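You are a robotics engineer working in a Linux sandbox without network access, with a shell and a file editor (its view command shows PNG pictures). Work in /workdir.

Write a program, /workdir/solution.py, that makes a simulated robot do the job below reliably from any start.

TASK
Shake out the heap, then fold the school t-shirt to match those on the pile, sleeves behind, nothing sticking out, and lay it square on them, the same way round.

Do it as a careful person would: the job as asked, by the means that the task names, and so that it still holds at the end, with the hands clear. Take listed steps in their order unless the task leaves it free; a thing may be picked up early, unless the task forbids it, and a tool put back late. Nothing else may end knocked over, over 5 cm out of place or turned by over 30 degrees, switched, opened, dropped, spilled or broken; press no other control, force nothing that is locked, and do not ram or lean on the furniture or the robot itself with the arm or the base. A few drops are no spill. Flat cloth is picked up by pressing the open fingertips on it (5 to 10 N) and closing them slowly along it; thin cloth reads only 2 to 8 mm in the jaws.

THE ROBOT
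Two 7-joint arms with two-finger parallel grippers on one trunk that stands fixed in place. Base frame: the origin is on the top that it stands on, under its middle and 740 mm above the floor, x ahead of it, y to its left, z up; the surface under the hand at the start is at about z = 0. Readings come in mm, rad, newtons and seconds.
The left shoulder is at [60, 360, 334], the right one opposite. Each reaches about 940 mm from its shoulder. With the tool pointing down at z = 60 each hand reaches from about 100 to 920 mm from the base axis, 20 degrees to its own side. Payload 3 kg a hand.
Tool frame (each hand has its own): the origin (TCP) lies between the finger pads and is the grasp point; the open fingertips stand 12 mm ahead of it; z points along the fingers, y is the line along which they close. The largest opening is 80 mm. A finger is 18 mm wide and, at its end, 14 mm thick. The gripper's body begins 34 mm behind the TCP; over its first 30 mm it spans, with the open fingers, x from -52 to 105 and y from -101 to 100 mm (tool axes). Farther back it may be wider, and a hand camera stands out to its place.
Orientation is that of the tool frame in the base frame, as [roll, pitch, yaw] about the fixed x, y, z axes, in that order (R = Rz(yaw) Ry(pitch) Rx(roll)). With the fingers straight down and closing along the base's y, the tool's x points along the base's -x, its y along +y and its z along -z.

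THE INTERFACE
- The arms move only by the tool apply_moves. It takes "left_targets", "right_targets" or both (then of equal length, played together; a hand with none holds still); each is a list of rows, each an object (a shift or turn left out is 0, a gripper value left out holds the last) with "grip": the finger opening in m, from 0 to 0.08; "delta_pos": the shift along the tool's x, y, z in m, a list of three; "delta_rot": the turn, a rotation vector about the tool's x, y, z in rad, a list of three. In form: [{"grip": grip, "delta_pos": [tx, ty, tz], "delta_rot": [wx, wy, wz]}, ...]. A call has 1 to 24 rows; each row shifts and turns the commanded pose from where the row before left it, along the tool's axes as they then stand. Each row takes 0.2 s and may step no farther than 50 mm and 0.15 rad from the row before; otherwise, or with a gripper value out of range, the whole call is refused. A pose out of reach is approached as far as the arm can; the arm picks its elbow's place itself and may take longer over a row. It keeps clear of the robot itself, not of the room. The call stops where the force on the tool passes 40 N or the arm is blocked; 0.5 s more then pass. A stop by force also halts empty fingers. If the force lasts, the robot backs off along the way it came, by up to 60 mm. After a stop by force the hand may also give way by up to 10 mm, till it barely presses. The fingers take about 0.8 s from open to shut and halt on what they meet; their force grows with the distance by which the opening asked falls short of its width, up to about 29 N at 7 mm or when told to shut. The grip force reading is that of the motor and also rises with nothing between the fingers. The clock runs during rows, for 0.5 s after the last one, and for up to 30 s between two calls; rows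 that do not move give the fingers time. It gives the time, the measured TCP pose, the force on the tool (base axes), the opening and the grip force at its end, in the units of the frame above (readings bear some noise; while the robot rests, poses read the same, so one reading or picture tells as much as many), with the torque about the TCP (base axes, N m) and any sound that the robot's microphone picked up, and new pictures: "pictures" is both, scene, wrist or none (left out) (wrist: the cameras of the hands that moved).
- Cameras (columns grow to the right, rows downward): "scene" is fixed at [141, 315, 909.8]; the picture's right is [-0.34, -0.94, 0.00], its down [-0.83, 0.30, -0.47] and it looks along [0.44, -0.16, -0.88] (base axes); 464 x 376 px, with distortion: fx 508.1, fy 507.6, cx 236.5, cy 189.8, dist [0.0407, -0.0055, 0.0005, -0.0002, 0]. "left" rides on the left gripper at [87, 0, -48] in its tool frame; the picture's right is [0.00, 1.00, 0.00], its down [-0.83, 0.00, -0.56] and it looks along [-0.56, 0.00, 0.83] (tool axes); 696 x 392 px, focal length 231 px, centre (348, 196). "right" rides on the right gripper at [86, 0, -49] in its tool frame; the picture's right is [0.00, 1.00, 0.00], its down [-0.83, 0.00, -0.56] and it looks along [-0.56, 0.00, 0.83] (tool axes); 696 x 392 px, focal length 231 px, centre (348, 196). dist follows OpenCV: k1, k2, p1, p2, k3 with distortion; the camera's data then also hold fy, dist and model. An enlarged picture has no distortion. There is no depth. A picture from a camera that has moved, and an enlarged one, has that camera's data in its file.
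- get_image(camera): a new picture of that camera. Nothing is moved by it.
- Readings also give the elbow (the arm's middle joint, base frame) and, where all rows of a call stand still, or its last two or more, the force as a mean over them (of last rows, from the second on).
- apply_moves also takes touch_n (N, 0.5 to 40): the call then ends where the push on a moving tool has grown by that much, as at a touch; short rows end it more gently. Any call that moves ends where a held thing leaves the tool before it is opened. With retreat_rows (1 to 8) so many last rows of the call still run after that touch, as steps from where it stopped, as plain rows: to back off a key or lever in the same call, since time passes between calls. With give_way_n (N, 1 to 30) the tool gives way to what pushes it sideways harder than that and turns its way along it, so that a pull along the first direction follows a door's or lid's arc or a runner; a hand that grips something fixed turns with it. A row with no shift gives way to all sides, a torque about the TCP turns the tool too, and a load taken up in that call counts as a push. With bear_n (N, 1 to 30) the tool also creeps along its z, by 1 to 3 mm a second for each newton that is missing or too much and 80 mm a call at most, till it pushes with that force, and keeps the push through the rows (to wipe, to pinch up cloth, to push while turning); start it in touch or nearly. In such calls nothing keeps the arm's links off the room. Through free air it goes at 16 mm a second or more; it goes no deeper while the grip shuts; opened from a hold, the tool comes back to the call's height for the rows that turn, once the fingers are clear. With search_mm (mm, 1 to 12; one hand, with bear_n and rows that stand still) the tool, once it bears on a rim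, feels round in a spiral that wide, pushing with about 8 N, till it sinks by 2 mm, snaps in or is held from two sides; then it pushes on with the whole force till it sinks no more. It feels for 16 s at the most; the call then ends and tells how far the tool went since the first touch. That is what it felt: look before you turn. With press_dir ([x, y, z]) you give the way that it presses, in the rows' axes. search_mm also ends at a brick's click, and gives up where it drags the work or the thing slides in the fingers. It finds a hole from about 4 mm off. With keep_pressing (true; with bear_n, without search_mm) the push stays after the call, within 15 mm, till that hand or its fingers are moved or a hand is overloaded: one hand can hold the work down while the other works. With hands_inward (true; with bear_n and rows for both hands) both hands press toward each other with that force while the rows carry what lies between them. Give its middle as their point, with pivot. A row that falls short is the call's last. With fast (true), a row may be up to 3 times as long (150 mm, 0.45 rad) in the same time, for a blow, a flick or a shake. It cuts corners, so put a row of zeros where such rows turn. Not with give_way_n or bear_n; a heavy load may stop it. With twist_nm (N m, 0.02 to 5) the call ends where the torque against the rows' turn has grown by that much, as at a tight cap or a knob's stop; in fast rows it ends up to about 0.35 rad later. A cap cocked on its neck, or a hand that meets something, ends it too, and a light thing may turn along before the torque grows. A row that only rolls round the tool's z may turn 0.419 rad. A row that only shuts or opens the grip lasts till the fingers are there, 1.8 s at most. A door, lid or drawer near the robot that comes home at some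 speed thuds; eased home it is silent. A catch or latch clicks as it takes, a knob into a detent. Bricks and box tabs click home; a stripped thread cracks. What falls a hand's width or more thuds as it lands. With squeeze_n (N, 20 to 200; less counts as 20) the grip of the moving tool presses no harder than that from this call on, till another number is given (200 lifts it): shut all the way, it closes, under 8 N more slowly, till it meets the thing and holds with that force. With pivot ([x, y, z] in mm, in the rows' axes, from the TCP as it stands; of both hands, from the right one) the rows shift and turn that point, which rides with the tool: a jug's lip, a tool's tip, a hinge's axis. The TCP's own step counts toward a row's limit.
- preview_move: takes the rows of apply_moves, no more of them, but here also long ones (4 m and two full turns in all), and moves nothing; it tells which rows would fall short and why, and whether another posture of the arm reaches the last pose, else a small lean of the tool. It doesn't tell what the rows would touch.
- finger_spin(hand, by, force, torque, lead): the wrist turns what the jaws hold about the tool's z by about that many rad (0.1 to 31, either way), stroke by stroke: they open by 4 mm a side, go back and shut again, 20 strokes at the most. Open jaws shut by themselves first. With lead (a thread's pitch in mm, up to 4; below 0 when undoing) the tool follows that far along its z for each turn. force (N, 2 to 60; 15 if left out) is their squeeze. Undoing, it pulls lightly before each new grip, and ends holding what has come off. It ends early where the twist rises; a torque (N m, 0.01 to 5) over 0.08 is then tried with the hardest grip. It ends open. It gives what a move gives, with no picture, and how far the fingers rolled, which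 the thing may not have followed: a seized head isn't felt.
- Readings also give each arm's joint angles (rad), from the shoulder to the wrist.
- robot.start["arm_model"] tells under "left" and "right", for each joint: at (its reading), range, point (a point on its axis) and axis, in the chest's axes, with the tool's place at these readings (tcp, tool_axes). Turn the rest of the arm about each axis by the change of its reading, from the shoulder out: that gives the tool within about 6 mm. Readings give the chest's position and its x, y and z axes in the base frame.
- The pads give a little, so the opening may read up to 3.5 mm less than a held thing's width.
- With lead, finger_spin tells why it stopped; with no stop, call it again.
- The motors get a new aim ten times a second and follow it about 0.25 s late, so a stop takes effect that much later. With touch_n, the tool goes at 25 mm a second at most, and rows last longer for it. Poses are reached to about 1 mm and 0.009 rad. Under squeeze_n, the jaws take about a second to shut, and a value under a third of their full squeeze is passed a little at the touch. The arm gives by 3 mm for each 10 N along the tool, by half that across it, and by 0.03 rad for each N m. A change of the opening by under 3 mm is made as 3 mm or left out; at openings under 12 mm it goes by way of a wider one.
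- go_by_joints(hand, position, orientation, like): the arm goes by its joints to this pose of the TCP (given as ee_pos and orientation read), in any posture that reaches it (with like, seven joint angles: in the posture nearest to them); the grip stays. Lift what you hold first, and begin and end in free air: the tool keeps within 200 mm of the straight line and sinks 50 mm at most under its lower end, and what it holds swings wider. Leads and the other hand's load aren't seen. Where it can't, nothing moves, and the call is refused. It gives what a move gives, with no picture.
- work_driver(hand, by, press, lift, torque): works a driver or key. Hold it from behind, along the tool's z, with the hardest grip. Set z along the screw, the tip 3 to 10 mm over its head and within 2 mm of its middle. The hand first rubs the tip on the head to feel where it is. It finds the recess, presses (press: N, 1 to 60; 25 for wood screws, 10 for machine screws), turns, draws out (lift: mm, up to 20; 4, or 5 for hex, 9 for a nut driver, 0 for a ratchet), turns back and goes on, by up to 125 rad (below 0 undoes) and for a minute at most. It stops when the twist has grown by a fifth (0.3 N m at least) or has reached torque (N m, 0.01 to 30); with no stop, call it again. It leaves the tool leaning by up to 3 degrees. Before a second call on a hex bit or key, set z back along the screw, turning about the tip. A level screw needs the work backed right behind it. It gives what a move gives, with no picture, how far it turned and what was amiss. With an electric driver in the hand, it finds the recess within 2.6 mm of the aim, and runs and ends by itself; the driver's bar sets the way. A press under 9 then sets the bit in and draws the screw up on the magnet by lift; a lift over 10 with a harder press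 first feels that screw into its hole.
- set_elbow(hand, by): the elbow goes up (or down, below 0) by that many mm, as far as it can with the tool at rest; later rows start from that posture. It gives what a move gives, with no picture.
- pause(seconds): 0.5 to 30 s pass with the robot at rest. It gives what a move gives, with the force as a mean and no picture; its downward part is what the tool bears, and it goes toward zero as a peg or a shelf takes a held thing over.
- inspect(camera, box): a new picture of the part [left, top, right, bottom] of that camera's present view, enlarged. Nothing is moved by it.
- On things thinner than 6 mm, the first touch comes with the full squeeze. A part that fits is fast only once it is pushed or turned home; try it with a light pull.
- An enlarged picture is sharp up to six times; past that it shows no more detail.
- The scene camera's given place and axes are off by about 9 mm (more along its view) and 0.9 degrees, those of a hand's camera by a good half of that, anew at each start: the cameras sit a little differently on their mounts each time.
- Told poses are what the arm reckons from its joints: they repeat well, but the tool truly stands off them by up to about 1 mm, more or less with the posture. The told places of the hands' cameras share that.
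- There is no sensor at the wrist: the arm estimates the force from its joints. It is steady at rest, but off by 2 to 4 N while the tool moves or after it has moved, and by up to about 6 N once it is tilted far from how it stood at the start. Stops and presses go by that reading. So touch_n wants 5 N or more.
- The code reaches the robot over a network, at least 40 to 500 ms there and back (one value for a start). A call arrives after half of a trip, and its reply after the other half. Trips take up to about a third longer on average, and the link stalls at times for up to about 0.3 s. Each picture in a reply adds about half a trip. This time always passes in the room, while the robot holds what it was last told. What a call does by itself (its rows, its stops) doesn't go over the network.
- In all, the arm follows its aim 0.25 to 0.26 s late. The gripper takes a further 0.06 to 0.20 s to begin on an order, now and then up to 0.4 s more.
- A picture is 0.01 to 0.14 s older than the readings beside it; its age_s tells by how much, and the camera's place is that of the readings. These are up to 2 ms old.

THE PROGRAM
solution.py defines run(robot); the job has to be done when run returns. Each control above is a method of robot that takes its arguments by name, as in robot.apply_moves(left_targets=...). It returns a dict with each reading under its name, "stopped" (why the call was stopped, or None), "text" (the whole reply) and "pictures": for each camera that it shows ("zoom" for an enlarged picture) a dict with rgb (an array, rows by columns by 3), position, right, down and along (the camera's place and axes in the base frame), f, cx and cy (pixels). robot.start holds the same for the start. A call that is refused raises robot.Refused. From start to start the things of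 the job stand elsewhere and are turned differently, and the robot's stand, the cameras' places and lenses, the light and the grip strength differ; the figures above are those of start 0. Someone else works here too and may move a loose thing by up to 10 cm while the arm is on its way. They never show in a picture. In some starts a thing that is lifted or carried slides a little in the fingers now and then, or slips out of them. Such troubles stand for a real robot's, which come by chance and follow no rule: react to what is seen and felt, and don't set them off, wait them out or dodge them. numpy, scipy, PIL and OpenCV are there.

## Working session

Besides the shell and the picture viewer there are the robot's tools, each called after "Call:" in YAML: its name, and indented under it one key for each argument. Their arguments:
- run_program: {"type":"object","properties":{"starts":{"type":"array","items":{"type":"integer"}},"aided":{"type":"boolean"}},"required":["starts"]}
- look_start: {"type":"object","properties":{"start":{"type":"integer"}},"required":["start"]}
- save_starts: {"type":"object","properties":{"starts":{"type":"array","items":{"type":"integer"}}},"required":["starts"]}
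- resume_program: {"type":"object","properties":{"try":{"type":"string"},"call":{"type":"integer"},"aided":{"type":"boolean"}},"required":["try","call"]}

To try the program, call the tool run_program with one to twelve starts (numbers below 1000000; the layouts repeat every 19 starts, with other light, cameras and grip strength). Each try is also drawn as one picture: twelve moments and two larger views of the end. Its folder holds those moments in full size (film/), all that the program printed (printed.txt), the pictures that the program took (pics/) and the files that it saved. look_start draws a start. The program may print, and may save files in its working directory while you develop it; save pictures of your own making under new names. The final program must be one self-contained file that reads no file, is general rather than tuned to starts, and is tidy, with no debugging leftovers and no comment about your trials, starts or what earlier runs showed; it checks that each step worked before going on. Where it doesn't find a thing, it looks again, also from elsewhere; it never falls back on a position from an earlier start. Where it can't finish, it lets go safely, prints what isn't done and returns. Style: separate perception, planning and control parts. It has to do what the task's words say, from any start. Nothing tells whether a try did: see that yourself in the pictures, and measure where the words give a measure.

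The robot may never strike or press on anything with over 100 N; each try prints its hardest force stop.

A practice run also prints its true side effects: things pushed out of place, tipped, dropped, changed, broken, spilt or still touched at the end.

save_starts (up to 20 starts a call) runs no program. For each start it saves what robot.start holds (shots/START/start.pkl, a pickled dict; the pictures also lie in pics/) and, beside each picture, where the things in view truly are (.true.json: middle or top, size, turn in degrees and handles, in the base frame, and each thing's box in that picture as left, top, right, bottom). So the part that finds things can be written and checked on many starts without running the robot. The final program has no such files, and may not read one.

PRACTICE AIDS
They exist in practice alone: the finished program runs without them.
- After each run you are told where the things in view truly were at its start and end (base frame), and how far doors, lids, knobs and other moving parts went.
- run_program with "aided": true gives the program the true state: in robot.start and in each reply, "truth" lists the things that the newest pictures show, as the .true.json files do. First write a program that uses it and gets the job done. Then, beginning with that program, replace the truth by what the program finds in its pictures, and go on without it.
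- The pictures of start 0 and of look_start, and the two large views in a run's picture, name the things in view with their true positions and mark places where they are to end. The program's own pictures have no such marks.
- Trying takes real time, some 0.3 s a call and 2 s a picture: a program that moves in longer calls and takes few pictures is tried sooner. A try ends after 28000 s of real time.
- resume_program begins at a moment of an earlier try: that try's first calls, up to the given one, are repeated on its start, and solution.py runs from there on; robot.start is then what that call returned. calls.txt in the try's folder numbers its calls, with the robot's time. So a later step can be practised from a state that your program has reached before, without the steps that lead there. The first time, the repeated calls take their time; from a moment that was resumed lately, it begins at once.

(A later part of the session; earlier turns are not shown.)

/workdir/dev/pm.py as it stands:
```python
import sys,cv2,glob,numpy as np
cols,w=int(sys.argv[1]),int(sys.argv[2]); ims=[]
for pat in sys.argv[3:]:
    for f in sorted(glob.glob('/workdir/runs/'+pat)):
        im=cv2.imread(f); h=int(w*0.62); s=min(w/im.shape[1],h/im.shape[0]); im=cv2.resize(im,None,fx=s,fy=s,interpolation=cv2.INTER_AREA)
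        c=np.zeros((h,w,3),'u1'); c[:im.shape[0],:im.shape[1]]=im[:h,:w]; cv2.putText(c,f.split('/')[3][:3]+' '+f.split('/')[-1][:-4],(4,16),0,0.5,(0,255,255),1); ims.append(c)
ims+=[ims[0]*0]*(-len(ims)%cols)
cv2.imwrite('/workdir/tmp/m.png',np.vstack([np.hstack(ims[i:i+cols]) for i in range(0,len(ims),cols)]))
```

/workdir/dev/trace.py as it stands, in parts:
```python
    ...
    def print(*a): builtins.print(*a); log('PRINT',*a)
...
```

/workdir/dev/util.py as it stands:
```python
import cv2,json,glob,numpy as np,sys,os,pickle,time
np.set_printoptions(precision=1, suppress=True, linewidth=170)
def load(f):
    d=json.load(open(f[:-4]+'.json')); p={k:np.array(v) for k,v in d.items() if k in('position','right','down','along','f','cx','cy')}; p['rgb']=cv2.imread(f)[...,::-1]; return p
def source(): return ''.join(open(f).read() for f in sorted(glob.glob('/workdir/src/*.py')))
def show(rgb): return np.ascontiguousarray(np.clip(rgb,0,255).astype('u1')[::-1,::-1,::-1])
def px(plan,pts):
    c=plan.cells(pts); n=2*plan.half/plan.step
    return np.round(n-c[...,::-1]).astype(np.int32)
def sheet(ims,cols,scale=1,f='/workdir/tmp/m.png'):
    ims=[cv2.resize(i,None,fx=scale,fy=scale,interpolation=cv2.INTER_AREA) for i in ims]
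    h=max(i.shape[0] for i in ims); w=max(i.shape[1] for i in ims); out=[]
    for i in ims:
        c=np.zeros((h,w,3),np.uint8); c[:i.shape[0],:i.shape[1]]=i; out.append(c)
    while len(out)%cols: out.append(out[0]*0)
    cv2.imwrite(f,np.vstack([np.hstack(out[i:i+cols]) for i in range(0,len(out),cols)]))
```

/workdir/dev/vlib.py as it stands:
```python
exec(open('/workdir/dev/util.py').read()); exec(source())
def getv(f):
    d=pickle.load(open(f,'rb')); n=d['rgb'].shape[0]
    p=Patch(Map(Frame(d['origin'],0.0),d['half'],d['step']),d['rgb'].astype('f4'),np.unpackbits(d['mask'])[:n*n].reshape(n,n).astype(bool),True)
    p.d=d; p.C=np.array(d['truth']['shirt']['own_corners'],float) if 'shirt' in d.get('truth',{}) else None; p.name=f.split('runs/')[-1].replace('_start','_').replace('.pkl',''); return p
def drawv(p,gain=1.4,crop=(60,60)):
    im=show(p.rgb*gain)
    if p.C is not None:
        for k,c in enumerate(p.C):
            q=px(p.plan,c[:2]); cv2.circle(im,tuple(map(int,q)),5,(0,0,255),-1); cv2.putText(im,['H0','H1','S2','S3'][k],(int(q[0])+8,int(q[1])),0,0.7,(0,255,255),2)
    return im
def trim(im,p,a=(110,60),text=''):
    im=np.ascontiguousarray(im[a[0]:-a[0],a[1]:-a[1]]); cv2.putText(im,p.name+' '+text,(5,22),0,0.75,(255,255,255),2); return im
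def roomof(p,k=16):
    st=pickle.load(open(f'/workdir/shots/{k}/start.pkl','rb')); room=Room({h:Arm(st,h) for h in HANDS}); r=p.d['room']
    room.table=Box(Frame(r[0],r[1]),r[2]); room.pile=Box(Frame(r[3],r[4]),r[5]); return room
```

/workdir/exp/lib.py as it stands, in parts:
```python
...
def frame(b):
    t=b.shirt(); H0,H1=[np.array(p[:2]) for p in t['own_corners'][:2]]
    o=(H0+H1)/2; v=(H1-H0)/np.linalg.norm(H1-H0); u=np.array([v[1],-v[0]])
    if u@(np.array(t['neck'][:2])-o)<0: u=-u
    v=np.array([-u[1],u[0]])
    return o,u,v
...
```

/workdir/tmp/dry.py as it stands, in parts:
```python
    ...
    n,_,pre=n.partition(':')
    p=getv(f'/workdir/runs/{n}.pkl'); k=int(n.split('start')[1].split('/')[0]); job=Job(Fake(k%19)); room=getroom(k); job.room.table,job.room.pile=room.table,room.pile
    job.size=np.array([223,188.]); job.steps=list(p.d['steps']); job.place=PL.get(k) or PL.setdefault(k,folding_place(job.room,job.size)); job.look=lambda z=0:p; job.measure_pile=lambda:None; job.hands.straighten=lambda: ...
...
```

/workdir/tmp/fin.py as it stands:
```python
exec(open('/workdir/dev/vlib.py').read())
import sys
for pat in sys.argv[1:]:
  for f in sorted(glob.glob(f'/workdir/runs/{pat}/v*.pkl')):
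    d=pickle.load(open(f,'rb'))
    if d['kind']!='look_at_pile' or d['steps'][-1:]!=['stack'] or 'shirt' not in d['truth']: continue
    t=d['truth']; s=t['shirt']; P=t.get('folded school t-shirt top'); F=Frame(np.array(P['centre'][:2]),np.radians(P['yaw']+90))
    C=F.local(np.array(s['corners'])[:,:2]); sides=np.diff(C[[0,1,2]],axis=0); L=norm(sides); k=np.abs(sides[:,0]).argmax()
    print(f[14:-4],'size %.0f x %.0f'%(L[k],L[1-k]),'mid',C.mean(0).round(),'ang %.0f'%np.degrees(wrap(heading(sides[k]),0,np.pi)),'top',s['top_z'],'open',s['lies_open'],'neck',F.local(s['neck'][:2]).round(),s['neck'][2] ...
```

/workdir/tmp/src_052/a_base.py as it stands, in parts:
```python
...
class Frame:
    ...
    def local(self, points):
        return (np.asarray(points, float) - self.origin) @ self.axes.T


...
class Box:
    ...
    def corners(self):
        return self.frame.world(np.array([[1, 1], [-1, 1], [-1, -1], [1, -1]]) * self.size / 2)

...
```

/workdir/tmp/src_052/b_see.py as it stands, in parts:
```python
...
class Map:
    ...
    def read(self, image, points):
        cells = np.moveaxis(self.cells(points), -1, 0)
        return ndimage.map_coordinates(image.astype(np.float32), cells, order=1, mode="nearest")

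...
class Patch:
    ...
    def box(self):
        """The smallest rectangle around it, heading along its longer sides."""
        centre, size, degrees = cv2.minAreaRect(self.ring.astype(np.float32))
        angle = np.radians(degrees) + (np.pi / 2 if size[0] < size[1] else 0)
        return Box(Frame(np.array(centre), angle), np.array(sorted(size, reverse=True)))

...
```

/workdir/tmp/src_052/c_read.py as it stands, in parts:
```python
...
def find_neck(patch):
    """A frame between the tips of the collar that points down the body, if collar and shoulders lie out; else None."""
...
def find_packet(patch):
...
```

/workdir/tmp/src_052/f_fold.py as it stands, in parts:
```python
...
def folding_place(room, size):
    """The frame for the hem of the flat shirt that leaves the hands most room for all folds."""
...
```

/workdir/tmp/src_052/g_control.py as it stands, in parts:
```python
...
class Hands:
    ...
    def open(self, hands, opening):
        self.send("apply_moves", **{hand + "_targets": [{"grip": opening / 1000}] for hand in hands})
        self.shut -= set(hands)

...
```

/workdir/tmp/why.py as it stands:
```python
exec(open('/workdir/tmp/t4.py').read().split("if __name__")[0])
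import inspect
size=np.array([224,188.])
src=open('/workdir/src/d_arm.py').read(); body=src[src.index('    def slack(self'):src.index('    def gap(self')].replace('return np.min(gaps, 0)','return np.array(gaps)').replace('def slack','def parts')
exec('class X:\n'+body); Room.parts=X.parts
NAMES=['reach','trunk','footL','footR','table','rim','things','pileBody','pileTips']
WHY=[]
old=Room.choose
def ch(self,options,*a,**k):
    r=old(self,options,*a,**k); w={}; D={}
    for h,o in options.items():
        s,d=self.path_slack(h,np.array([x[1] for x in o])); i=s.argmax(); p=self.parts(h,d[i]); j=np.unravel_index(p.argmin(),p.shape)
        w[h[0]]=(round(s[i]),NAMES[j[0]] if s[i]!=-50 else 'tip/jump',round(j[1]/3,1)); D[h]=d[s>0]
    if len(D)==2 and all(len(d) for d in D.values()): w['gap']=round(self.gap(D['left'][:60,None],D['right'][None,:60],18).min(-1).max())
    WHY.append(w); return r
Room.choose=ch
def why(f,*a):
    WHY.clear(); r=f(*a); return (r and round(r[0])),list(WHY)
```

```bash
cd /workdir; python3 dev/pm.py 3 600 '052_start16/pics/168_left.png' '052_start16/pics/169_right.png' '052_start16/pics/178_zoom.png' '052_start5/pics/160_left.png' '052_start5/pics/161_right.png' '052_start5/pics/169_zoom.png'; cp tmp/m.png tmp/m1.png; cat > tmp/pk.py <<'E'
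exec(open('/workdir/dev/vlib.py').read())
ims=[]
for n in sys.argv[3:]:
    p=getv(f'/workdir/runs/{n}.pkl'); q=find_packet(p); im=show(p.rgb*1.25); c=im.shape[0]//2
    if q: cv2.polylines(im,[px(p.plan,q.box.corners())],True,(0,0,255),1); t=p.d['truth']['shirt']; print(n,q.box.frame.origin,round(q.box.frame.angle,2),q.box.size,'exc %.0f'%q.excess,'disc',q.disc,'fill %.2f'%(p.area/q.box.size.prod()),'top',t['top_z'],'own',q.box.frame.local(np.array(t['own_corners'])[:,:2]).round().tolist(),'neck',q.box.frame.local(t['neck'][:2]).round())
    im=np.ascontiguousarray(im[c-150:c+150,c-130:c+130]); cv2.putText(im,p.name,(4,16),0,0.55,(0,0,0),2); ims.append(im)
sheet(ims,int(sys.argv[1]),float(sys.argv[2]))
E
python3 tmp/pk.py 5 1.3 052_start0/v07 052_start2/v09 052_start3/v07 052_start5/v09 052_start6/v09 052_start8/v08 052_start12/v07 052_start14/v08 052_start16/v09 052_start17/v09; python3 tmp/fin.py '052*'; grep -h "SHIRT" runs/052_start14/log.txt runs/052_start8/log.txt
```

```text
052_start0/v07 [491.4  34.7] 0.23 [210.3 198.1] exc 4 disc [-24.4   0.3] fill 0.96 top 41.0 own [[103.0, 44.0], [78.0, -60.0], [-0.0, 1.0], [-29.0, 54.0]] neck [91. -4.]
052_start2/v09 [429.4 105.8] 0.35 [202.3 181.1] exc 6 disc [-17.7  16.1] fill 0.96 top 43.0 own [[102.0, 40.0], [49.0, -25.0], [49.0, -16.0], [-84.0, 59.0]] neck [91.  9.]
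052_start3/v07 [457.2  27. ] -0.07 [211.6 186.7] exc 3 disc [-24.8 -22.2] fill 0.98 top 53.0 own [[98.0, 48.0], [100.0, -20.0], [-50.0, -59.0], [-31.0, -24.0]] neck [ 32. -36.]
052_start5/v09 [473.3 -13.2] -0.11 [205.5 199.6] exc 6 disc [-12.9 -10.9] fill 0.96 top 39.0 own [[95.0, 46.0], [90.0, -53.0], [19.0, -30.0], [24.0, 35.0]] neck [ 91. -24.]
052_start6/v09 [469.3 -43. ] -0.12 [203.4 171.3] exc 1 disc [-16.9  -1.4] fill 0.95 top 49.0 own [[97.0, 21.0], [81.0, -32.0], [-6.0, -44.0], [-25.0, 72.0]] neck [59. -6.]
052_start8/v08 [442.3  26.2] 0.07 [210.6 183.2] exc 8 disc [-20.3  -3.6] fill 0.96 top 50.0 own [[93.0, 22.0], [67.0, -24.0], [14.0, -47.0], [-8.0, -40.0]] neck [88. -1.]
052_start12/v07 [435.1  24.4] 0.08 [209.3 199.6] exc 1 disc [-22.9   0.8] fill 0.96 top 46.0 own [[98.0, 25.0], [69.0, -44.0], [11.0, 5.0], [-28.0, 51.0]] neck [99. -4.]
052_start14/v08 [495.6  -1.5] 0.06 [209.8 187.4] exc 8 disc [-14.7   5.3] fill 0.99 top 46.0 own [[97.0, 36.0], [82.0, -39.0], [9.0, -79.0], [-16.0, 48.0]] neck [100.   6.]
052_start16/v09 [479.1  28.5] 0.08 [214.  206.1] exc 4 disc [-14.4   3.8] fill 0.93 top 43.0 own [[93.0, 27.0], [86.0, -38.0], [-0.0, -50.0], [-60.0, 95.0]] neck [98. 16.]
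052_start17/v09 [444.5 -26.8] -0.15 [204.  188.4] exc 6 disc [-15.4  -7.8] fill 0.99 top 40.0 own [[98.0, 38.0], [86.0, -41.0], [17.0, -42.0], [-18.0, 46.0]] neck [ 94. -16.]
052_start12/v09 size 232 x 114 mid [-27. -10.] ang -63 top 114.0 open 0.26 neck [ 22. -85.] 56.0 own [[69.0, 54.0], [-22.0, 105.0], [-17.0, -106.0], [-70.0, 47.0]] pile err [-1.  2.] -0.4
052_start16/v11 size 204 x 178 mid [-12. -12.] ang 3 top 86.0 open 0.3 neck [91. 19.] 73.0 own [[86.0, 19.0], [88.0, -42.0], [-15.0, -52.0], [-79.0, 96.0]] pile err [-1.  1.] -0.2
052_start5/v11 size 174 x 195 mid [12.  9.] ang -3 top 94.0 open 0.28 neck [ 86. -20.] 51.0 own [[90.0, 51.0], [-11.0, 123.0], [-79.0, -14.0], [-6.0, 12.0]] pile err [0. 1.] 0.7
052_start6/v11 size 161 x 212 mid [-15.  18.] ang 19 top 119.0 open 0.25 neck [89.  2.] 51.0 own [[91.0, 37.0], [-11.0, 134.0], [-45.0, -92.0], [-35.0, 67.0]] pile err [-2. -1.] 0.2
   SHIRT hem [611.4  24.2] 0.03 w 301 L 430 face -1 flat False corners [6, 6] neck -10 sleeves [-316.1  230.7] [-324.  -250.2]
   SHIRT hem [586.2   1.9] 0.03 w 311 L 434 face -1 flat True corners [0, 11] neck -3 sleeves [-345.3  184.5] [-371.3 -176.1]
   SHIRT hem [567.6  17.9] 0.02 w 298 L 424 face -1 flat False corners [10, 7] neck -9 sleeves [-317.3  204.2] [-334.4 -208.4]
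   SHIRT hem [559.8  20.8] 0.04 w 304 L 420 face -1 flat False corners [6, 10] neck -5 sleeves [-303.4  232.1] [-326.3 -214.2]
```

View /workdir/tmp/m1.png

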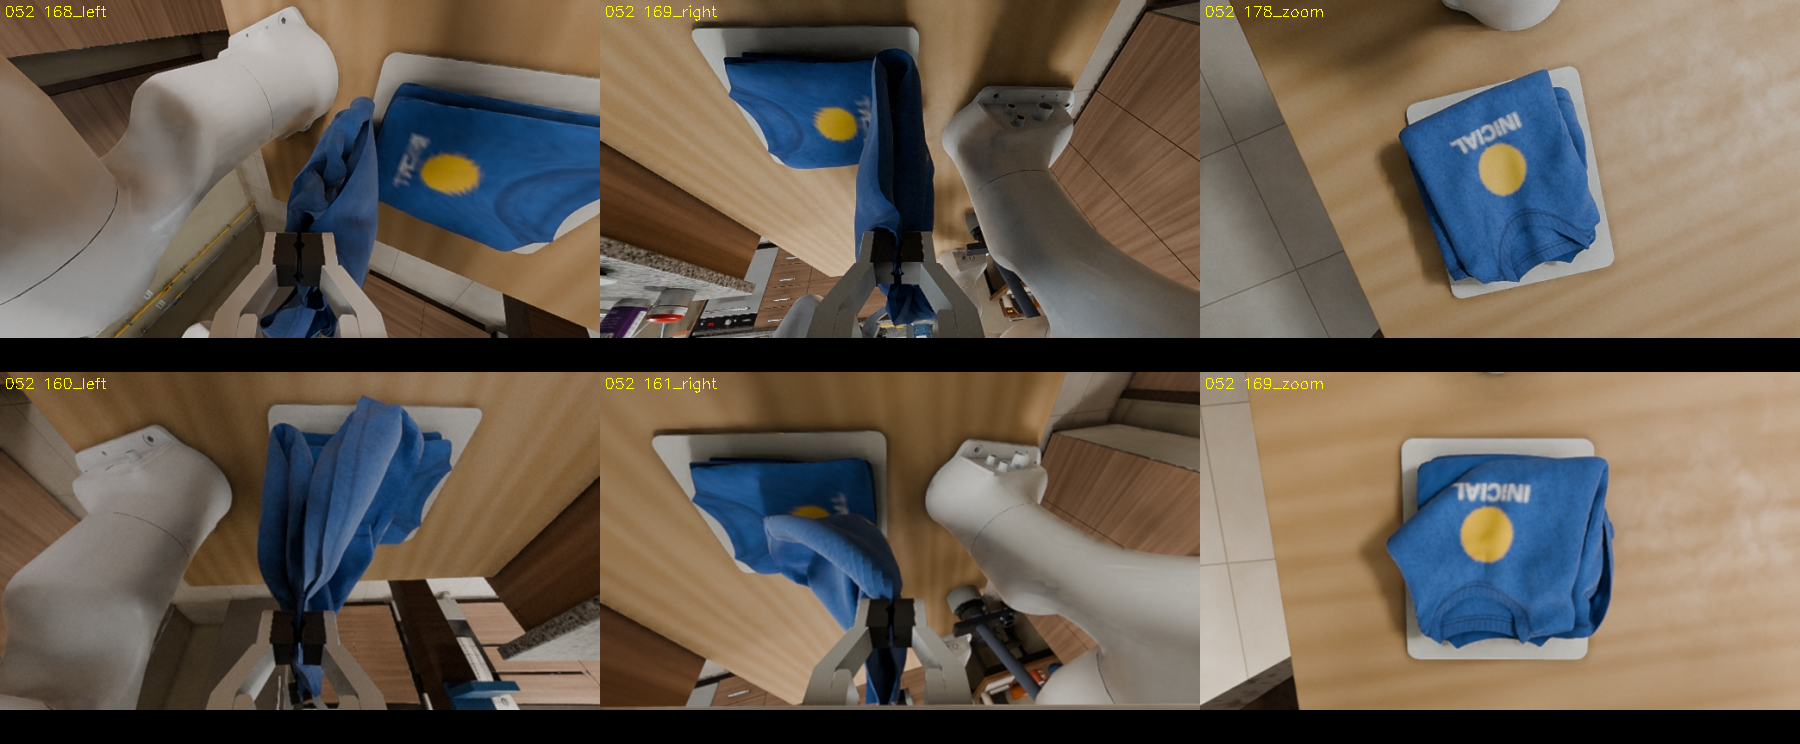

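View /workdir/tmp/m.png

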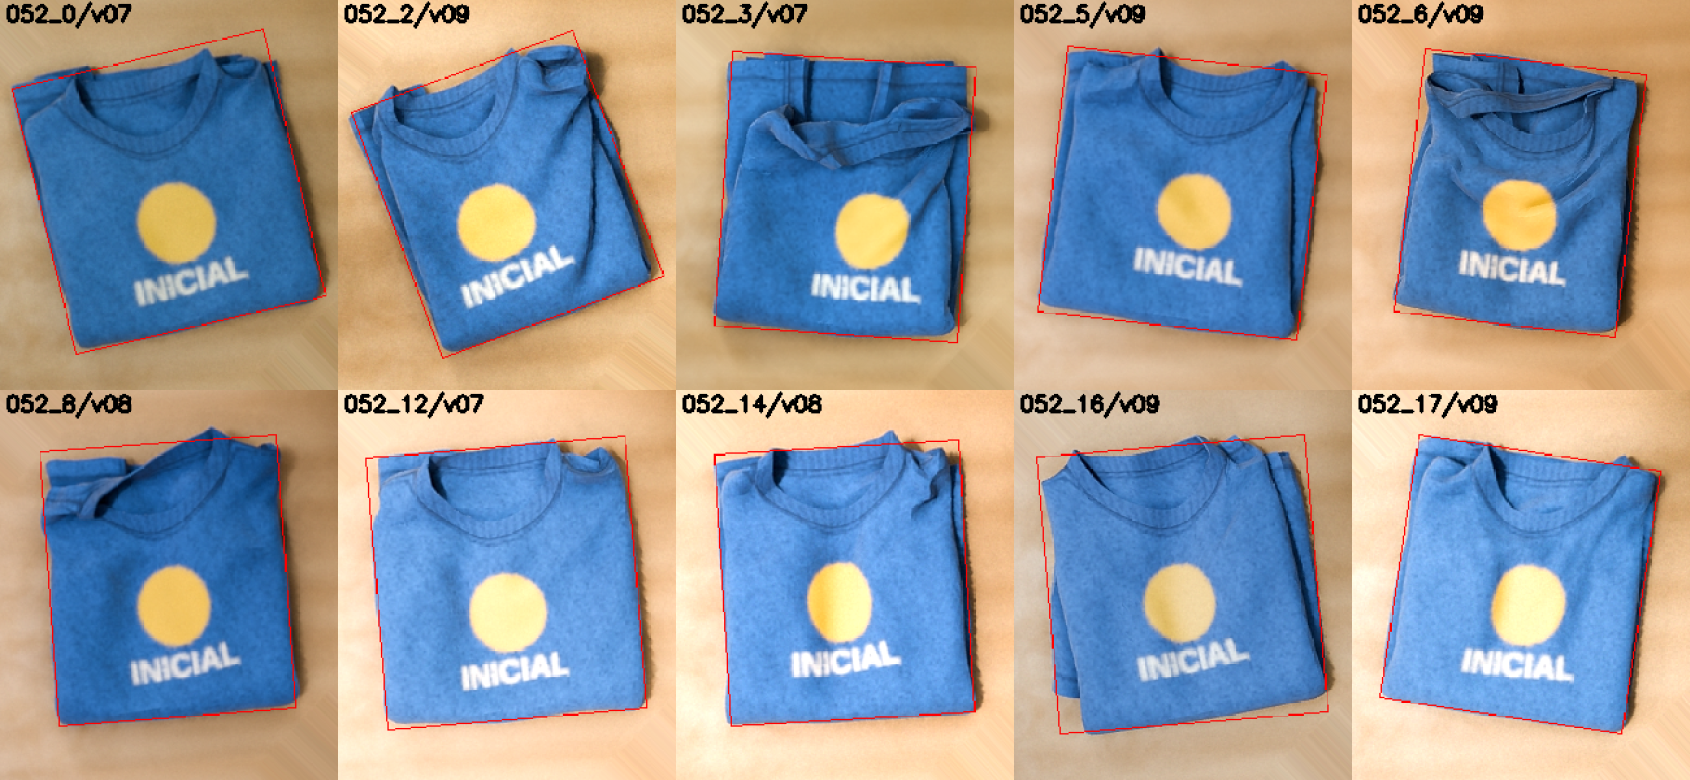

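```bash
cd /workdir; for k in 3 6 8 14 12 18; do echo == $k; tac runs/052_start$k/log.txt | grep -m1 -B12 "plan_half_fold" | tac | grep -v LOOK | cut -c1-230 | head -11;  grep "realign" runs/052_start$k/log.txt | tail -1 | cut -c1-250; done
```

```text
== 3
   plan_half_fold 0.1s (3, {'left': array([[199.4, 103.6],
       [184.5, 104.5]]), 'right': array([[171.5, -28.9],
       [156.6, -28. ]])})
#83 apply  t=182/585 l:[180 111  92] F[ 0 -1  1] w41.6 q r:[153 -23  94] F[ 1 -1  1] w42.0 q 
#84 apply  t=183/590 l:[179 110  23] F[ 0 -1  1] w41.6 q r:[152 -22  23] F[ 0 -1  2] w42.0 q 
#85 apply ['bear_n'] t=186/603 l:[199 104  18] F[-1  0  4] w3.0 q r:[172 -29  19] F[-1 -2  2] w2.4 q 
#86 apply  t=189/625 l:[510  85  36] F[ 1 -1  0] w3.2 q r:[521 -51  37] F[ 0 -2  1] w2.4 q 
#87 apply  t=190/631 l:[509  84  35] F[1 0 0] w30.0 q r:[521 -51  36] F[-1 -2  2] w29.6 q 
#88 apply  t=192/639 l:[534  82 124] F[ 1  0 -1] w30.0 q r:[545 -52 123] F[ 0  0 -1] w29.6 q 
#89 apply  t=197/647 l:[352 604 422] F[ 1 -2  1] w80.0 q r:[459  56 440] F[ 1 -3  2] w80.0 q 
   shirt [[558.0, 68.0, 15.0], [556.0, 0.0, 15.0], [403.0, -28.0, 18.0], [425.0, 5.0, 26.0]] neck [487.0, -11.0, 36.0] open 0.27 top 53.0 c [442.0, 24.0, 14.0] [('top', [287.0, -308.0], None), ('low', [285.0, -301.0], None)]
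   realign 0.0s (array([560.8,  19. ]), np.float64(-0.06), 422, array([96.2, 92.8, 91.2, 90.7, 90.2, 89.7, 85.8, 84.4, 80.8, 69.8]), array([87.6, 91. , 93.3, 91.6, 90.2, 88.8, 86.5, 82.6, 82.5, 81.3]))
== 6
   plan_half_fold 0.1s (32, {'left': array([[197.3,  66.7],
       [197.3,  66.7]]), 'right': array([[169.9, -64.7],
       [169.9, -64.7]])})
#108 apply  t=251/774 l:[176  69 139] F[ 0 -1  0] w42.1 q r:[150 -61 138] F[0 1 1] w41.8 q 
#109 apply  t=252/776 l:[177  69  94] F[ 1 -3  1] w42.1 q r:[151 -60  93] F[ 1  0 -1] w41.8 q 
#110 apply  t=254/787 l:[177  69  24] F[ 0 -1  0] w42.1 q r:[149 -62  24] F[-2  0 -1] w41.8 q 
#111 apply ['bear_n'] t=257/812 l:[197  67  16] F[-1 -1  6] w2.9 q r:[170 -65  16] F[-2  0  4] w4.0 q 
#112 apply  t=262/851 l:[541  13  35] F[ 0 -1  1] w2.5 q r:[ 526 -121   34] F[0 1 1] w3.6 q 
#113 apply  t=263/862 l:[541  13  34] F[ 0 -1  0] w29.5 q r:[ 526 -121   32] F[0 1 1] w29.5 q 
#114 apply  t=264/873 l:[565   9 124] F[ 0  0 -1] w29.5 q r:[ 568 -127  124] F[ 1  0 -1] w29.5 q 
#115 apply  t=270/879 l:[349 605 420] F[ 1 -2  0] w79.9 q r:[472 -16 439] F[ 1 -1  3] w79.9 q 
   realign 0.0s (array([569.6, -61.3]), np.float64(-0.16), 431, array([83.1, 80.2, 83. , 84.2, 84.2, 83.3, 82.1, 82.7, 82.4, 82.8]), array([72.8, 75. , 82.1, 84.9, 85.8, 85.3, 83.4, 82.4, 80.4, 78.6]))
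== 8
   plan_half_fold 0.1s (17, {'left': array([[183.1,  71.6],
       [153.2,  68.9]]), 'right': array([[185.7, -72.8],
       [155.9, -75.5]])})
#92 apply  t=213/677 l:[163  68  94] F[0 1 1] w42.1 q r:[164 -75  94] F[-2  1  0] w41.9 q 
#93 apply  t=215/682 l:[162  70  23] F[ 0 -1  0] w42.1 q r:[165 -75  23] F[-1  2 -2] w41.9 q 
#94 apply ['bear_n'] t=217/703 l:[184  71  17] F[-2  1  6] w0.8 q r:[186 -74  18] F[-2  1  6] w4.3 q 
#95 apply  t=218/716 l:[184  72  23] F[-1  0  0] w0.5 q 
#96 apply  t=219/730 l:[184  72  23] F[-1  0 -1] w42.4 q 
#97 apply  t=220/750 l:[184  72  98] F[0 0 0] w42.4 q 
#98 apply  t=222/774 l:[170  70  24] F[-1  0  0] w42.4 q 
#99 apply ['bear_n'] t=225/807 l:[192  72  16] F[ 0 -2  8] w3.8 q 
   realign 0.0s (array([558.9,  35.5]), np.float64(0.09), 423, array([79.2, 83. , 88.2, 89.3, 90.5, 90.2, 89.3, 90.6, 90. , 84.5]), array([88.1, 88.1, 88.5, 88.1, 88.1, 88.9, 90.3, 90.1, 90.7, 90.6]))
== 14
   plan_half_fold 0.0s (10, {'left': array([[194.9,  54.8],
       [194.9,  54.8]]), 'right': array([[200.7, -89. ],
       [200.7, -89. ]])})
#99 apply  t=241/662 l:[172  53  95] F[-1  0  1] w42.0 q r:[180 -96  93] F[ 0 -1  1] w41.5 q 
#100 apply  t=243/666 l:[175  54  23] F[-1  0  0] w42.0 q r:[181 -95  24] F[0 0 0] w41.5 q 
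#101 apply ['bear_n'] t=245/680 l:[197  54  17] F[-2  0  8] w3.0 q r:[202 -88  18] F[-4 -1  6] w3.8 q 
#102 apply  t=250/751 l:[547  72  34] F[-1  0  1] w2.5 q r:[556 -72  34] F[0 0 0] w3.6 q 
#103 apply  t=252/785 l:[547  73  34] F[-1  0  0] w29.5 q r:[556 -72  34] F[ 0 -1 -1] w29.5 q 
#104 apply  t=253/797 l:[572  74 123] F[-1  0  0] w29.5 q r:[580 -69 122] F[1 0 0] w29.5 q 
#105 apply  t=259/805 l:[351 605 418] F[0 1 0] w79.8 q r:[483  21 441] F[ 0 -1 -1] w80.0 q 
   shirt [[590.0, 40.0, 10.0], [580.0, -35.0, 10.0], [509.0, -80.0, 12.0], [477.0, 45.0, 10.0]] neck [595.0, 11.0, 15.0] open 0.26 top 46.0 c [487.0, -2.0, 14.0] [('top', [318.0, -439.0], None), ('low', [316.0, -430.0], None)]
   realign 0.0s (array([582.6,   2.8]), np.float64(0.05), 429, array([93.9, 92.4, 91.9, 92.7, 92.5, 92. , 91.8, 92. , 91.3, 87. ]), array([90.6, 91.5, 92.4, 92.5, 92.7, 92.2, 90.3, 89.2, 99. , 88.7]))
== 12
   plan_half_fold 0.2s (16, {'left': array([[190.4,  80.3],
       [130.6,  75.1]]), 'right': array([[196.1, -70.5],
       [136.3, -75.7]])})
#82 apply  t=185/555 l:[170  80  92] F[0 0 0] w42.0 q r:[175 -72  93] F[1 0 0] w42.0 q 
#83 apply  t=187/559 l:[170  78  24] F[-1  0 -2] w42.0 q r:[176 -72  24] F[1 0 0] w42.0 q 
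#84 apply ['bear_n'] t=189/574 l:[191  80  17] F[-3  0  6] w3.6 q r:[198 -69  18] F[1 0 4] w3.6 q 
#85 apply  t=193/608 l:[489 106  33] F[-1  0 -2] w3.6 q r:[507 -45  33] F[1 0 0] w3.6 q 
#86 apply  t=195/624 l:[489 106  33] F[-1  0 -2] w30.4 q r:[508 -46  33] F[2 0 0] w29.6 q 
#87 apply  t=197/632 l:[530 110 123] F[ 0  0 -1] w30.4 q r:[533 -42 123] F[ 1  0 -1] w29.6 q 
#88 apply  t=204/638 l:[350 604 419] F[ 0  0 -2] w80.0 q[-2.4  1.2  2.3  2.3 -0.8  1.8  0.8] r:[470  55 439] F[ 0 -1  0] w79.6 q 
   shirt [[531.0, 58.0, 17.0], [508.0, -14.0, 8.0], [446.0, 30.0, 16.0], [403.0, 73.0, 11.0]] neck [534.0, 29.0, 18.0] open 0.27 top 46.0 c [424.0, 22.0, 14.0] [('top', [302.0, -493.0], None), ('low', [301.0, -494.0], None)]
   realign 0.0s (array([571.3,  37.5]), np.float64(0.09), 428, array([91.6, 93.6, 93.9, 94.9, 96.5, 95.6, 92.8, 93.3, 95.1, 90.4]), array([91. , 93.2, 95.2, 94.2, 91.8, 90.6, 92.4, 94.5, 95.1, 90.5]))
== 18
   plan_half_fold 0.1s (11, {'left': array([[221.2, 120.5],
       [176.2, 119.6]]), 'right': array([[222.7, -28. ],
       [177.7, -28.9]])})
#93 apply  t=230/692 l:[200 121  92] F[-1 -1  0] w41.8 q r:[202 -29  93] F[0 0 1] w42.2 q 
#94 apply  t=232/695 l:[200 120  24] F[-3  0  1] w41.8 q r:[202 -29  24] F[0 0 1] w42.2 q 
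#95 apply ['bear_n'] t=234/709 l:[221 120  18] F[-1 -1  3] w2.6 q r:[223 -27  18] F[-2  1  6] w4.1 q 
#96 apply  t=237/727 l:[424 127 176] F[-2  0  0] w2.6 q[ 0.6 -0.1 -0.1  2.6 -0.   0.6 -1. ] r:[447 -24 169] F[-2  0 -1] w3.7 q[ 1.6  0.2 -0.9  2.3  0.3  0.7 -1.1]  left hand out of reach, approached as far as the arm can: row 9 (r
PRINT Looking again: a hand fell short of its way
#97 apply  t=241/751 l:[424 125  45] F[-2 -1  0] w2.6 q[ 2.3 -0.9 -2.   2.5 -1.4  0.9 -0.1] r:[448 -25  46] F[ 0 -1 -1] w3.7 q 
#98 apply  t=243/774 l:[424 125  45] F[-2 -1  0] w50.0 q[ 2.3 -0.9 -2.   2.5 -1.4  0.8 -0.1] r:[447 -25  45] F[ 0 -1 -2] w50.0 q 
#99 apply  t=244/799 l:[424 126 120] F[-1 -1  0] w50.0 q[ 2.2 -0.9 -1.7  2.5 -1.2  0.9 -0.2] r:[446 -24 120] F[ 0  1 -1] w50.0 q 
   realign 0.0s (array([608.8,  55.6]), np.float64(0.02), 430, array([75. , 77.6, 83.4, 88.7, 91.5, 91.3, 90. , 89.9, 91.6, 88.2]), array([83.7, 86.1, 87.7, 88.5, 89.5, 89.8, 89.3, 90.2, 90.9, 91.6]))
```

```bash
cd /workdir; cat > tmp/big.py <<'E'
exec(open('/workdir/dev/vlib.py').read())
ims=[]
for n in sys.argv[3:]:
    p=getv(f'/workdir/runs/{n}.pkl'); im=drawv(p,1.25); c=im.shape[0]//2; b=np.ptp(p.ring[:,1])/2+45
    im=np.ascontiguousarray(im[c-250:c+260,c-int(max(b,130)):c+int(max(b,130))]); cv2.putText(im,p.name,(4,16),0,0.55,(0,0,0),2); ims.append(im)
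sheet(ims,int(sys.argv[1]),float(sys.argv[2]))
E
python3 tmp/big.py 6 1.0 052_start3/v06 052_start6/v08 052_start8/v07 052_start12/v06 052_start14/v07 052_start0/v06 052_start2/v08 052_start5/v08 052_start16/v08 052_start17/v08 052_start18/v07
```

```text
(no output)
```

View /workdir/tmp/m.png

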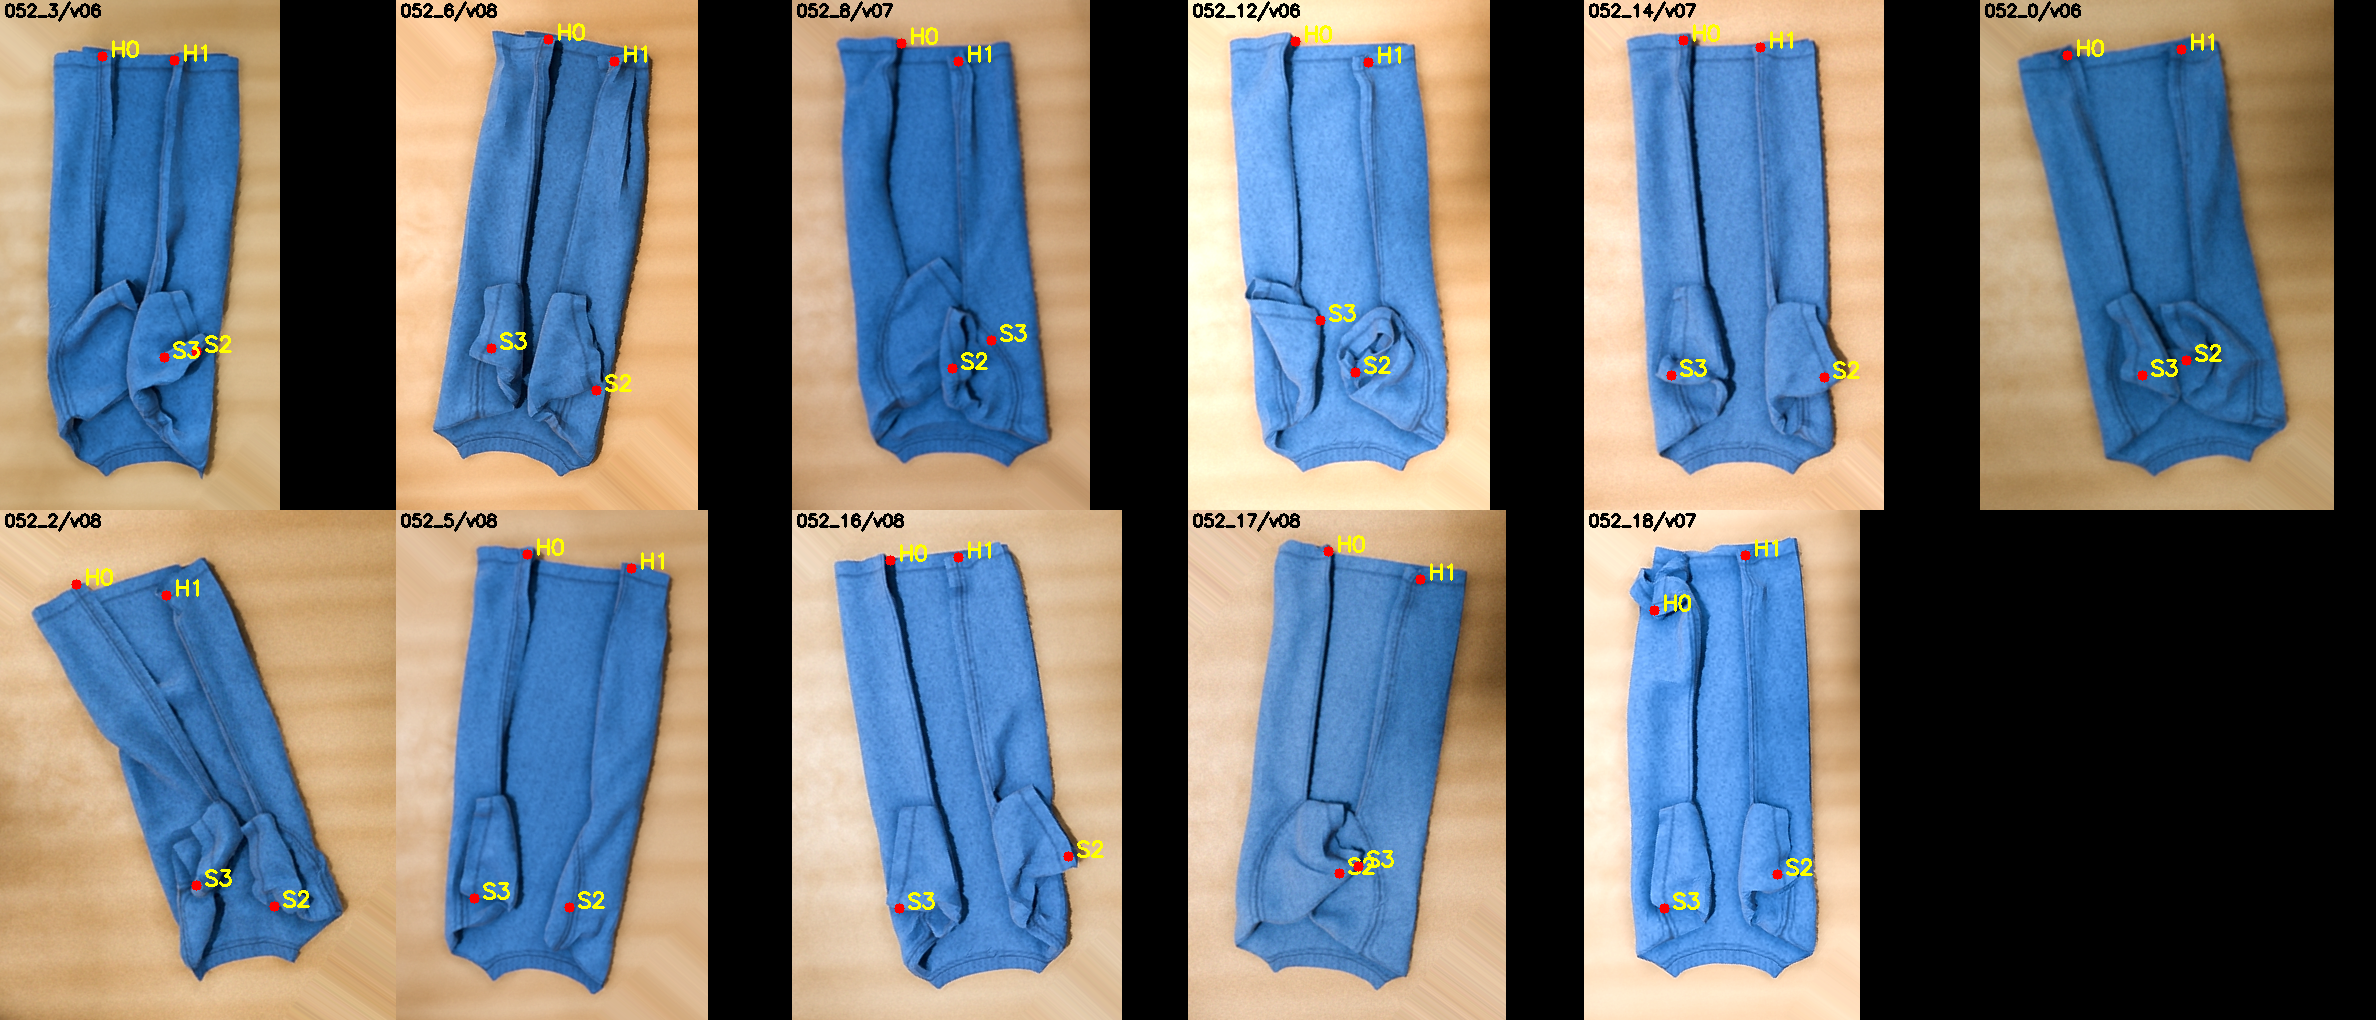

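```bash
cd /workdir; grep -n "out of reach" runs/052_start18/log.txt | cut -c150-500; sed -n '/LOOK v02/,$p' runs/052_start9/log.txt | cut -c1-190 | head -75; cat > tmp/t20.py <<'E'
exec(open('/workdir/tmp/why.py').read())
for n in '052_start0/v07 052_start2/v09 052_start3/v07 052_start8/v08 052_start14/v08 052_start17/v09'.split():
    p=getv(f'/workdir/runs/{n}.pkl'); room=roomof(p,int(n.split('start')[1].split('/')[0])%19)
    print(n,room.table.corners()[:,0].max().round(),why(plan_lift,room,find_packet(p).box,428))
for n in '052_start2/v03 052_start17/v03 052_start14/v04'.split():
    p=getv(f'/workdir/runs/{n}.pkl'); room=roomof(p,int(n.split('start')[1].split('/')[0])%19); nk=find_neck(p)
    print(n,nk,nk and why(plan_by_shoulders,room,nk,-1,folding_place(room,size)))
E
python3 tmp/t20.py | sed 's/np.float64//g' | cut -c1-420
```

```text
3  0.3  0.7 -1.1]  left hand out of reach, approached as far as the arm can: row 9 (row 9: the arm would meet the other arm; short by 21.0 mm and 0.0 rad)
LOOK v02 look(6,) call 34 t=67 after ['shake'] area 51384
   shirt [[399.0, 283.0, 2.0], [419.0, 116.0, 20.0], [431.0, -192.0, 6.0], [460.0, 229.0, 1.0]] neck [412.0, 40.0, 42.0] open 0.36 top 69.0 c [451.0, 57.0, 14.0] [('top', [337.0, -365.0], No
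   find_neck 0.2s None
   plan_spread 0.2s (array([558.8,   0. ]), np.float64(0.0))
   STEP ends [558.8   0. ] 0.0 {'left': array([411.6, 257.3,  15. ,   0.4,   0. ,   0. ]), 'right': array([ 452.9, -173.7,   15. ,    3.6,    0. ,    0. ])}
#35 apply  t=75/161 l:[405 275  90] F[-2 -1  1] w39.8 q r:[ 461 -189   89] F[-1  1 -1] w40.0 q 
#36 apply  t=76/165 l:[405 276  21] F[-3  0  1] w39.8 q r:[ 463 -191   21] F[-1  1  1] w40.0 q 
#37 apply ['bear_n'] t=79/185 l:[412 258  16] F[-4  2  7] w0.0 q r:[ 454 -174   16] F[-1 -2  8] w2.4 q 
#38 apply  t=80/191 l:[412 258  22] F[-3  0 -2] w0.0 q 
#39 apply  t=81/199 l:[412 258  22] F[-2 -1 -1] w40.0 q 
#40 apply  t=83/207 l:[412 258  97] F[ 0  0 -2] w40.0 q 
#41 apply  t=84/213 l:[408 269  21] F[-2  1  2] w40.0 q 
#42 apply ['bear_n'] t=86/229 l:[416 250  16] F[-4  2  7] w2.1 q 
#43 apply  t=89/252 l:[289 215 442] F[ 0 -2 -1] w2.1 q r:[ 288 -216  442] F[ 0  1 -1] w2.4 q 
#44 apply ['touch_n'] t=92/273 l:[289 263 443] F[-1 -1 -2] w0.0 q r:[ 288 -264  442] F[-2  0 -1] w2.4 q stopped in row 4 (left hand): the force on the tool changed by as much as was asked; t
PRINT Looking again: no cloth between the fingers
#45 apply  t=95/291 l:[289 264  45] F[-1  0  1] w0.0 q r:[ 288 -264   95] F[0 2 1] w2.4 q 
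#46 apply  t=101/336 l:[289 264  45] F[-1  0  0] w50.2 q r:[ 289 -264   96] F[0 2 1] w50.2 q 
#47 apply  t=102/350 l:[289 264 120] F[ 1  1 -2] w50.2 q r:[ 289 -264  170] F[ 0  0 -2] w50.2 q 
#48 apply  t=108/367 l:[353 604 420] F[-1 -1  0] w80.0 q r:[469  72 439] F[-1  0  0] w80.0 q 
#50 apply  t=112/371 l:[351 605 420] F[0 1 0] w80.0 q r:[ 305 -179  469] F[0 0 0] w80.0 q 
LOOK v03 look(6,) call 52 t=112 after ['ends'] area 15868
   shirt [[254.0, -133.0, 2.0], [257.0, -302.0, 56.0], [187.0, -183.0, 1.0], [289.0, -206.0, 1.0]] neck [249.0, -293.0, 68.0] open 0.19 top 119.0 c [285.0, -262.0, 52.0] [('top', [337.0, -36
   find_neck 0.2s None
#53 apply  t=121/384 l:[ 192 -188  132] F[-2  1 -1] w40.0 q r:[ 351 -605  422] F[ 0  1 -1] w80.0 q 
#54 apply  t=123/386 l:[ 191 -189   88] F[-2  0  0] w40.0 q r:[ 350 -606  422] F[ 0  1 -1] w80.0 q 
#55 apply  t=124/390 l:[ 188 -187   20] F[-3  0  1] w40.0 q 
#56 apply ['bear_n'] t=126/414 l:[ 208 -188   15] F[-2 -1  5] w2.9 q 
#57 apply  t=131/447 l:[423 186 568] F[-4  0 -2] w2.9 q 
#58 apply ['fast'] t=133/461 l:[423 185 568] F[-1  1  0] w2.9 q 
#59 apply  t=135/469 l:[444 370 549] F[-2 -2 -3] w2.9 q 
#60 apply  t=139/493 l:[ 444 -181   28] F[0 1 1] w2.9 q 
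#61 apply  t=141/502 l:[ 445 -181   28] F[ 0  1 -1] w35.8 q 
#62 apply  t=142/510 l:[ 444 -181  103] F[-1  0  0] w35.8 q 
#63 apply  t=148/515 l:[354 605 420] F[-2  0  0] w79.8 q r:[443  94 440] F[ 0  1 -2] w80.0 q 
LOOK v04 look(6,) call 65 t=148 after ['shake'] area 59201
   shirt [[426.0, 298.0, 2.0], [370.0, 131.0, 13.0], [417.0, -186.0, 7.0], [431.0, 195.0, 1.0]] neck [368.0, 19.0, 5.0] open 0.41 top 43.0 c [437.0, 64.0, 13.0] [('top', [337.0, -366.0], Non
   find_neck 0.2s (array([358.4,  14.9]), np.float64(0.12))
   STEP shoulders [237.9  -0. ] 3.14 {'right': array([431.4, -92.7,  15. ,   2.1,   0. ,   0. ]), 'left': array([403.2, 136.9,  15. ,  -1.9,   0. ,   0. ])}
#66 apply  t=155/523 l:[382 144  88] F[-2 -2  2] w39.8 q r:[ 417 -102   90] F[-1  0  0] w40.0 q 
#67 apply  t=156/527 l:[384 143  22] F[-2 -1  2] w39.8 q r:[ 414 -102   21] F[0 0 2] w40.0 q 
#68 apply ['bear_n'] t=158/548 l:[403 137  20] F[-5  0  8] w4.0 q r:[431 -92  19] F[-2  0  6] w3.4 q 
#69 apply  t=161/574 l:[508 118 443] F[-2  0  0] w3.8 q r:[ 507 -119  443] F[0 1 0] w3.0 q 
#70 apply  t=163/588 l:[643 114 420] F[-2  0 -2] w3.8 q r:[ 643 -115  420] F[0 1 0] w3.0 q 
#71 apply  t=168/613 l:[236 115  26] F[-1  0  0] w3.8 q r:[ 240 -114   23] F[-1  0  0] w3.0 q 
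#72 apply  t=169/623 l:[236 115  26] F[-1  0  0] w29.9 q r:[ 240 -114   23] F[-1  0  0] w30.1 q 
#73 apply  t=171/631 l:[220 123 111] F[-3  0 -2] w29.9 q r:[ 219 -124  110] F[ 0  0 -1] w30.1 q 
#74 apply  t=176/634 l:[349 606 419] F[-1  0  1] w80.0 q r:[445  30 440] F[-1  1 -1] w80.0 q 
#76 apply  t=178/638 l:[351 604 420] F[-2  0  0] w80.0 q r:[315  73 471] F[ 0  0 -1] w80.0 q 
LOOK v05 look(6,) call 78 t=178 after ['shoulders'] area 59597
   shirt [[296.0, 222.0, 2.0], [211.0, 106.0, 13.0], [238.0, -201.0, 1.0], [283.0, 150.0, 4.0]] neck [216.0, -9.0, 2.0] open 0.41 top 40.0 c [290.0, 36.0, 12.0] [('top', [337.0, -366.0], Non
   find_neck 0.2s None
   plan_spread 1.6s None
   plan_spread 1.5s None
#79 apply  t=189/653 l:[ 234 -196  130] F[-1  0  0] w40.0 q r:[ 353 -604  418] F[0 1 0] w80.0 q 
#80 apply  t=190/654 l:[ 234 -197   86] F[-2  0 -1] w40.0 q r:[ 353 -604  418] F[-1  1  0] w80.0 q 
#81 apply  t=191/657 l:[ 234 -198   21] F[-2 -1  0] w40.0 q 
#82 apply ['bear_n'] t=194/672 l:[ 251 -190   16] F[-5 -3  6] w3.4 q 
#83 apply  t=198/694 l:[423 186 566] F[-1  0  0] w3.2 q 
#84 apply ['fast'] t=201/705 l:[423 186 567] F[-2  1  0] w3.2 q 
#85 apply  t=203/712 l:[446 370 550] F[-3 -1  0] w3.2 q 
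#86 apply  t=207/734 l:[ 446 -179   26] F[-1  2  0] w3.2 q 
#87 apply  t=208/740 l:[ 446 -179   25] F[-2  1 -1] w36.2 q 
#88 apply  t=209/744 l:[ 446 -179  100] F[-1  0 -2] w36.2 q 
#89 apply  t=216/748 l:[353 604 420] F[-2 -1 -1] w79.5 q r:[449  92 439] F[0 2 0] w80.0 q 
LOOK v06 look(6,) call 91 t=216 after ['shake'] area 60438
   shirt [[406.0, 303.0, 2.0], [398.0, 103.0, 7.0], [443.0, -190.0, 1.0], [486.0, 217.0, 1.0]] neck [404.0, 17.0, 2.0] open 0.42 top 35.0 c [452.0, 68.0, 12.0] [('top', [337.0, -366.0], None
   find_neck 0.2s None
   plan_spread 0.2s (array([558.8,   0. ]), np.float64(0.0))
   STEP ends [558.8   0. ] 0.0 {'left': array([418.6, 275.9,  15. ,   0.3,   0. ,   0. ]), 'right': array([ 449.7, -175.2,   15. ,    3.8,    0. ,    0. ])}
#92 apply  t=224/759 l:[412 296 314] F[ 0 -1  0] w39.7 q r:[ 462 -190  314] F[0 0 0] w40.0 q 
#93 apply  t=225/762 l:[413 297  90] F[-2  0  1] w39.7 q r:[ 462 -190   90] F[0 1 0] w40.0 q 
#94 apply  t=226/768 l:[413 295  21] F[-4  1  1] w39.7 q r:[ 462 -191   22] F[-1  1  0] w40.0 q 
#95 apply ['bear_n'] t=229/806 l:[419 276  15] F[-3  0  2] w0.0 q r:[ 451 -176   16] F[ 0 -1  6] w3.2 q 
#96 apply  t=230/824 l:[418 276  20] F[-3  0 -1] w0.0 q 
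052_start0/v07 725.0 (None, [{'l': (35, 'rim', (0.0)), 'r': (-1, 'rim', (0.3))}])
052_start2/v09 668.0 (None, [{'l': (46, 'rim', (0.0)), 'r': (-4, 'rim', (0.0))}])
052_start3/v07 670.0 (None, [{'l': (-12, 'rim', (0.0)), 'r': (-2, 'rim', (0.0))}])
052_start8/v08 665.0 (None, [{'l': (7, 'rim', (0.0)), 'r': (-3, 'rim', (0.0))}])
052_start14/v08 705.0 (None, [{'l': (-7, 'rim', (0.0)), 'r': (-16, 'rim', (0.0))}])
052_start17/v09 660.0 (None, [{'l': (-14, 'rim', (0.3)), 'r': (7, 'rim', (0.0))}])
052_start2/v03 None None
052_start17/v03 None None
052_start14/v04 None None
```

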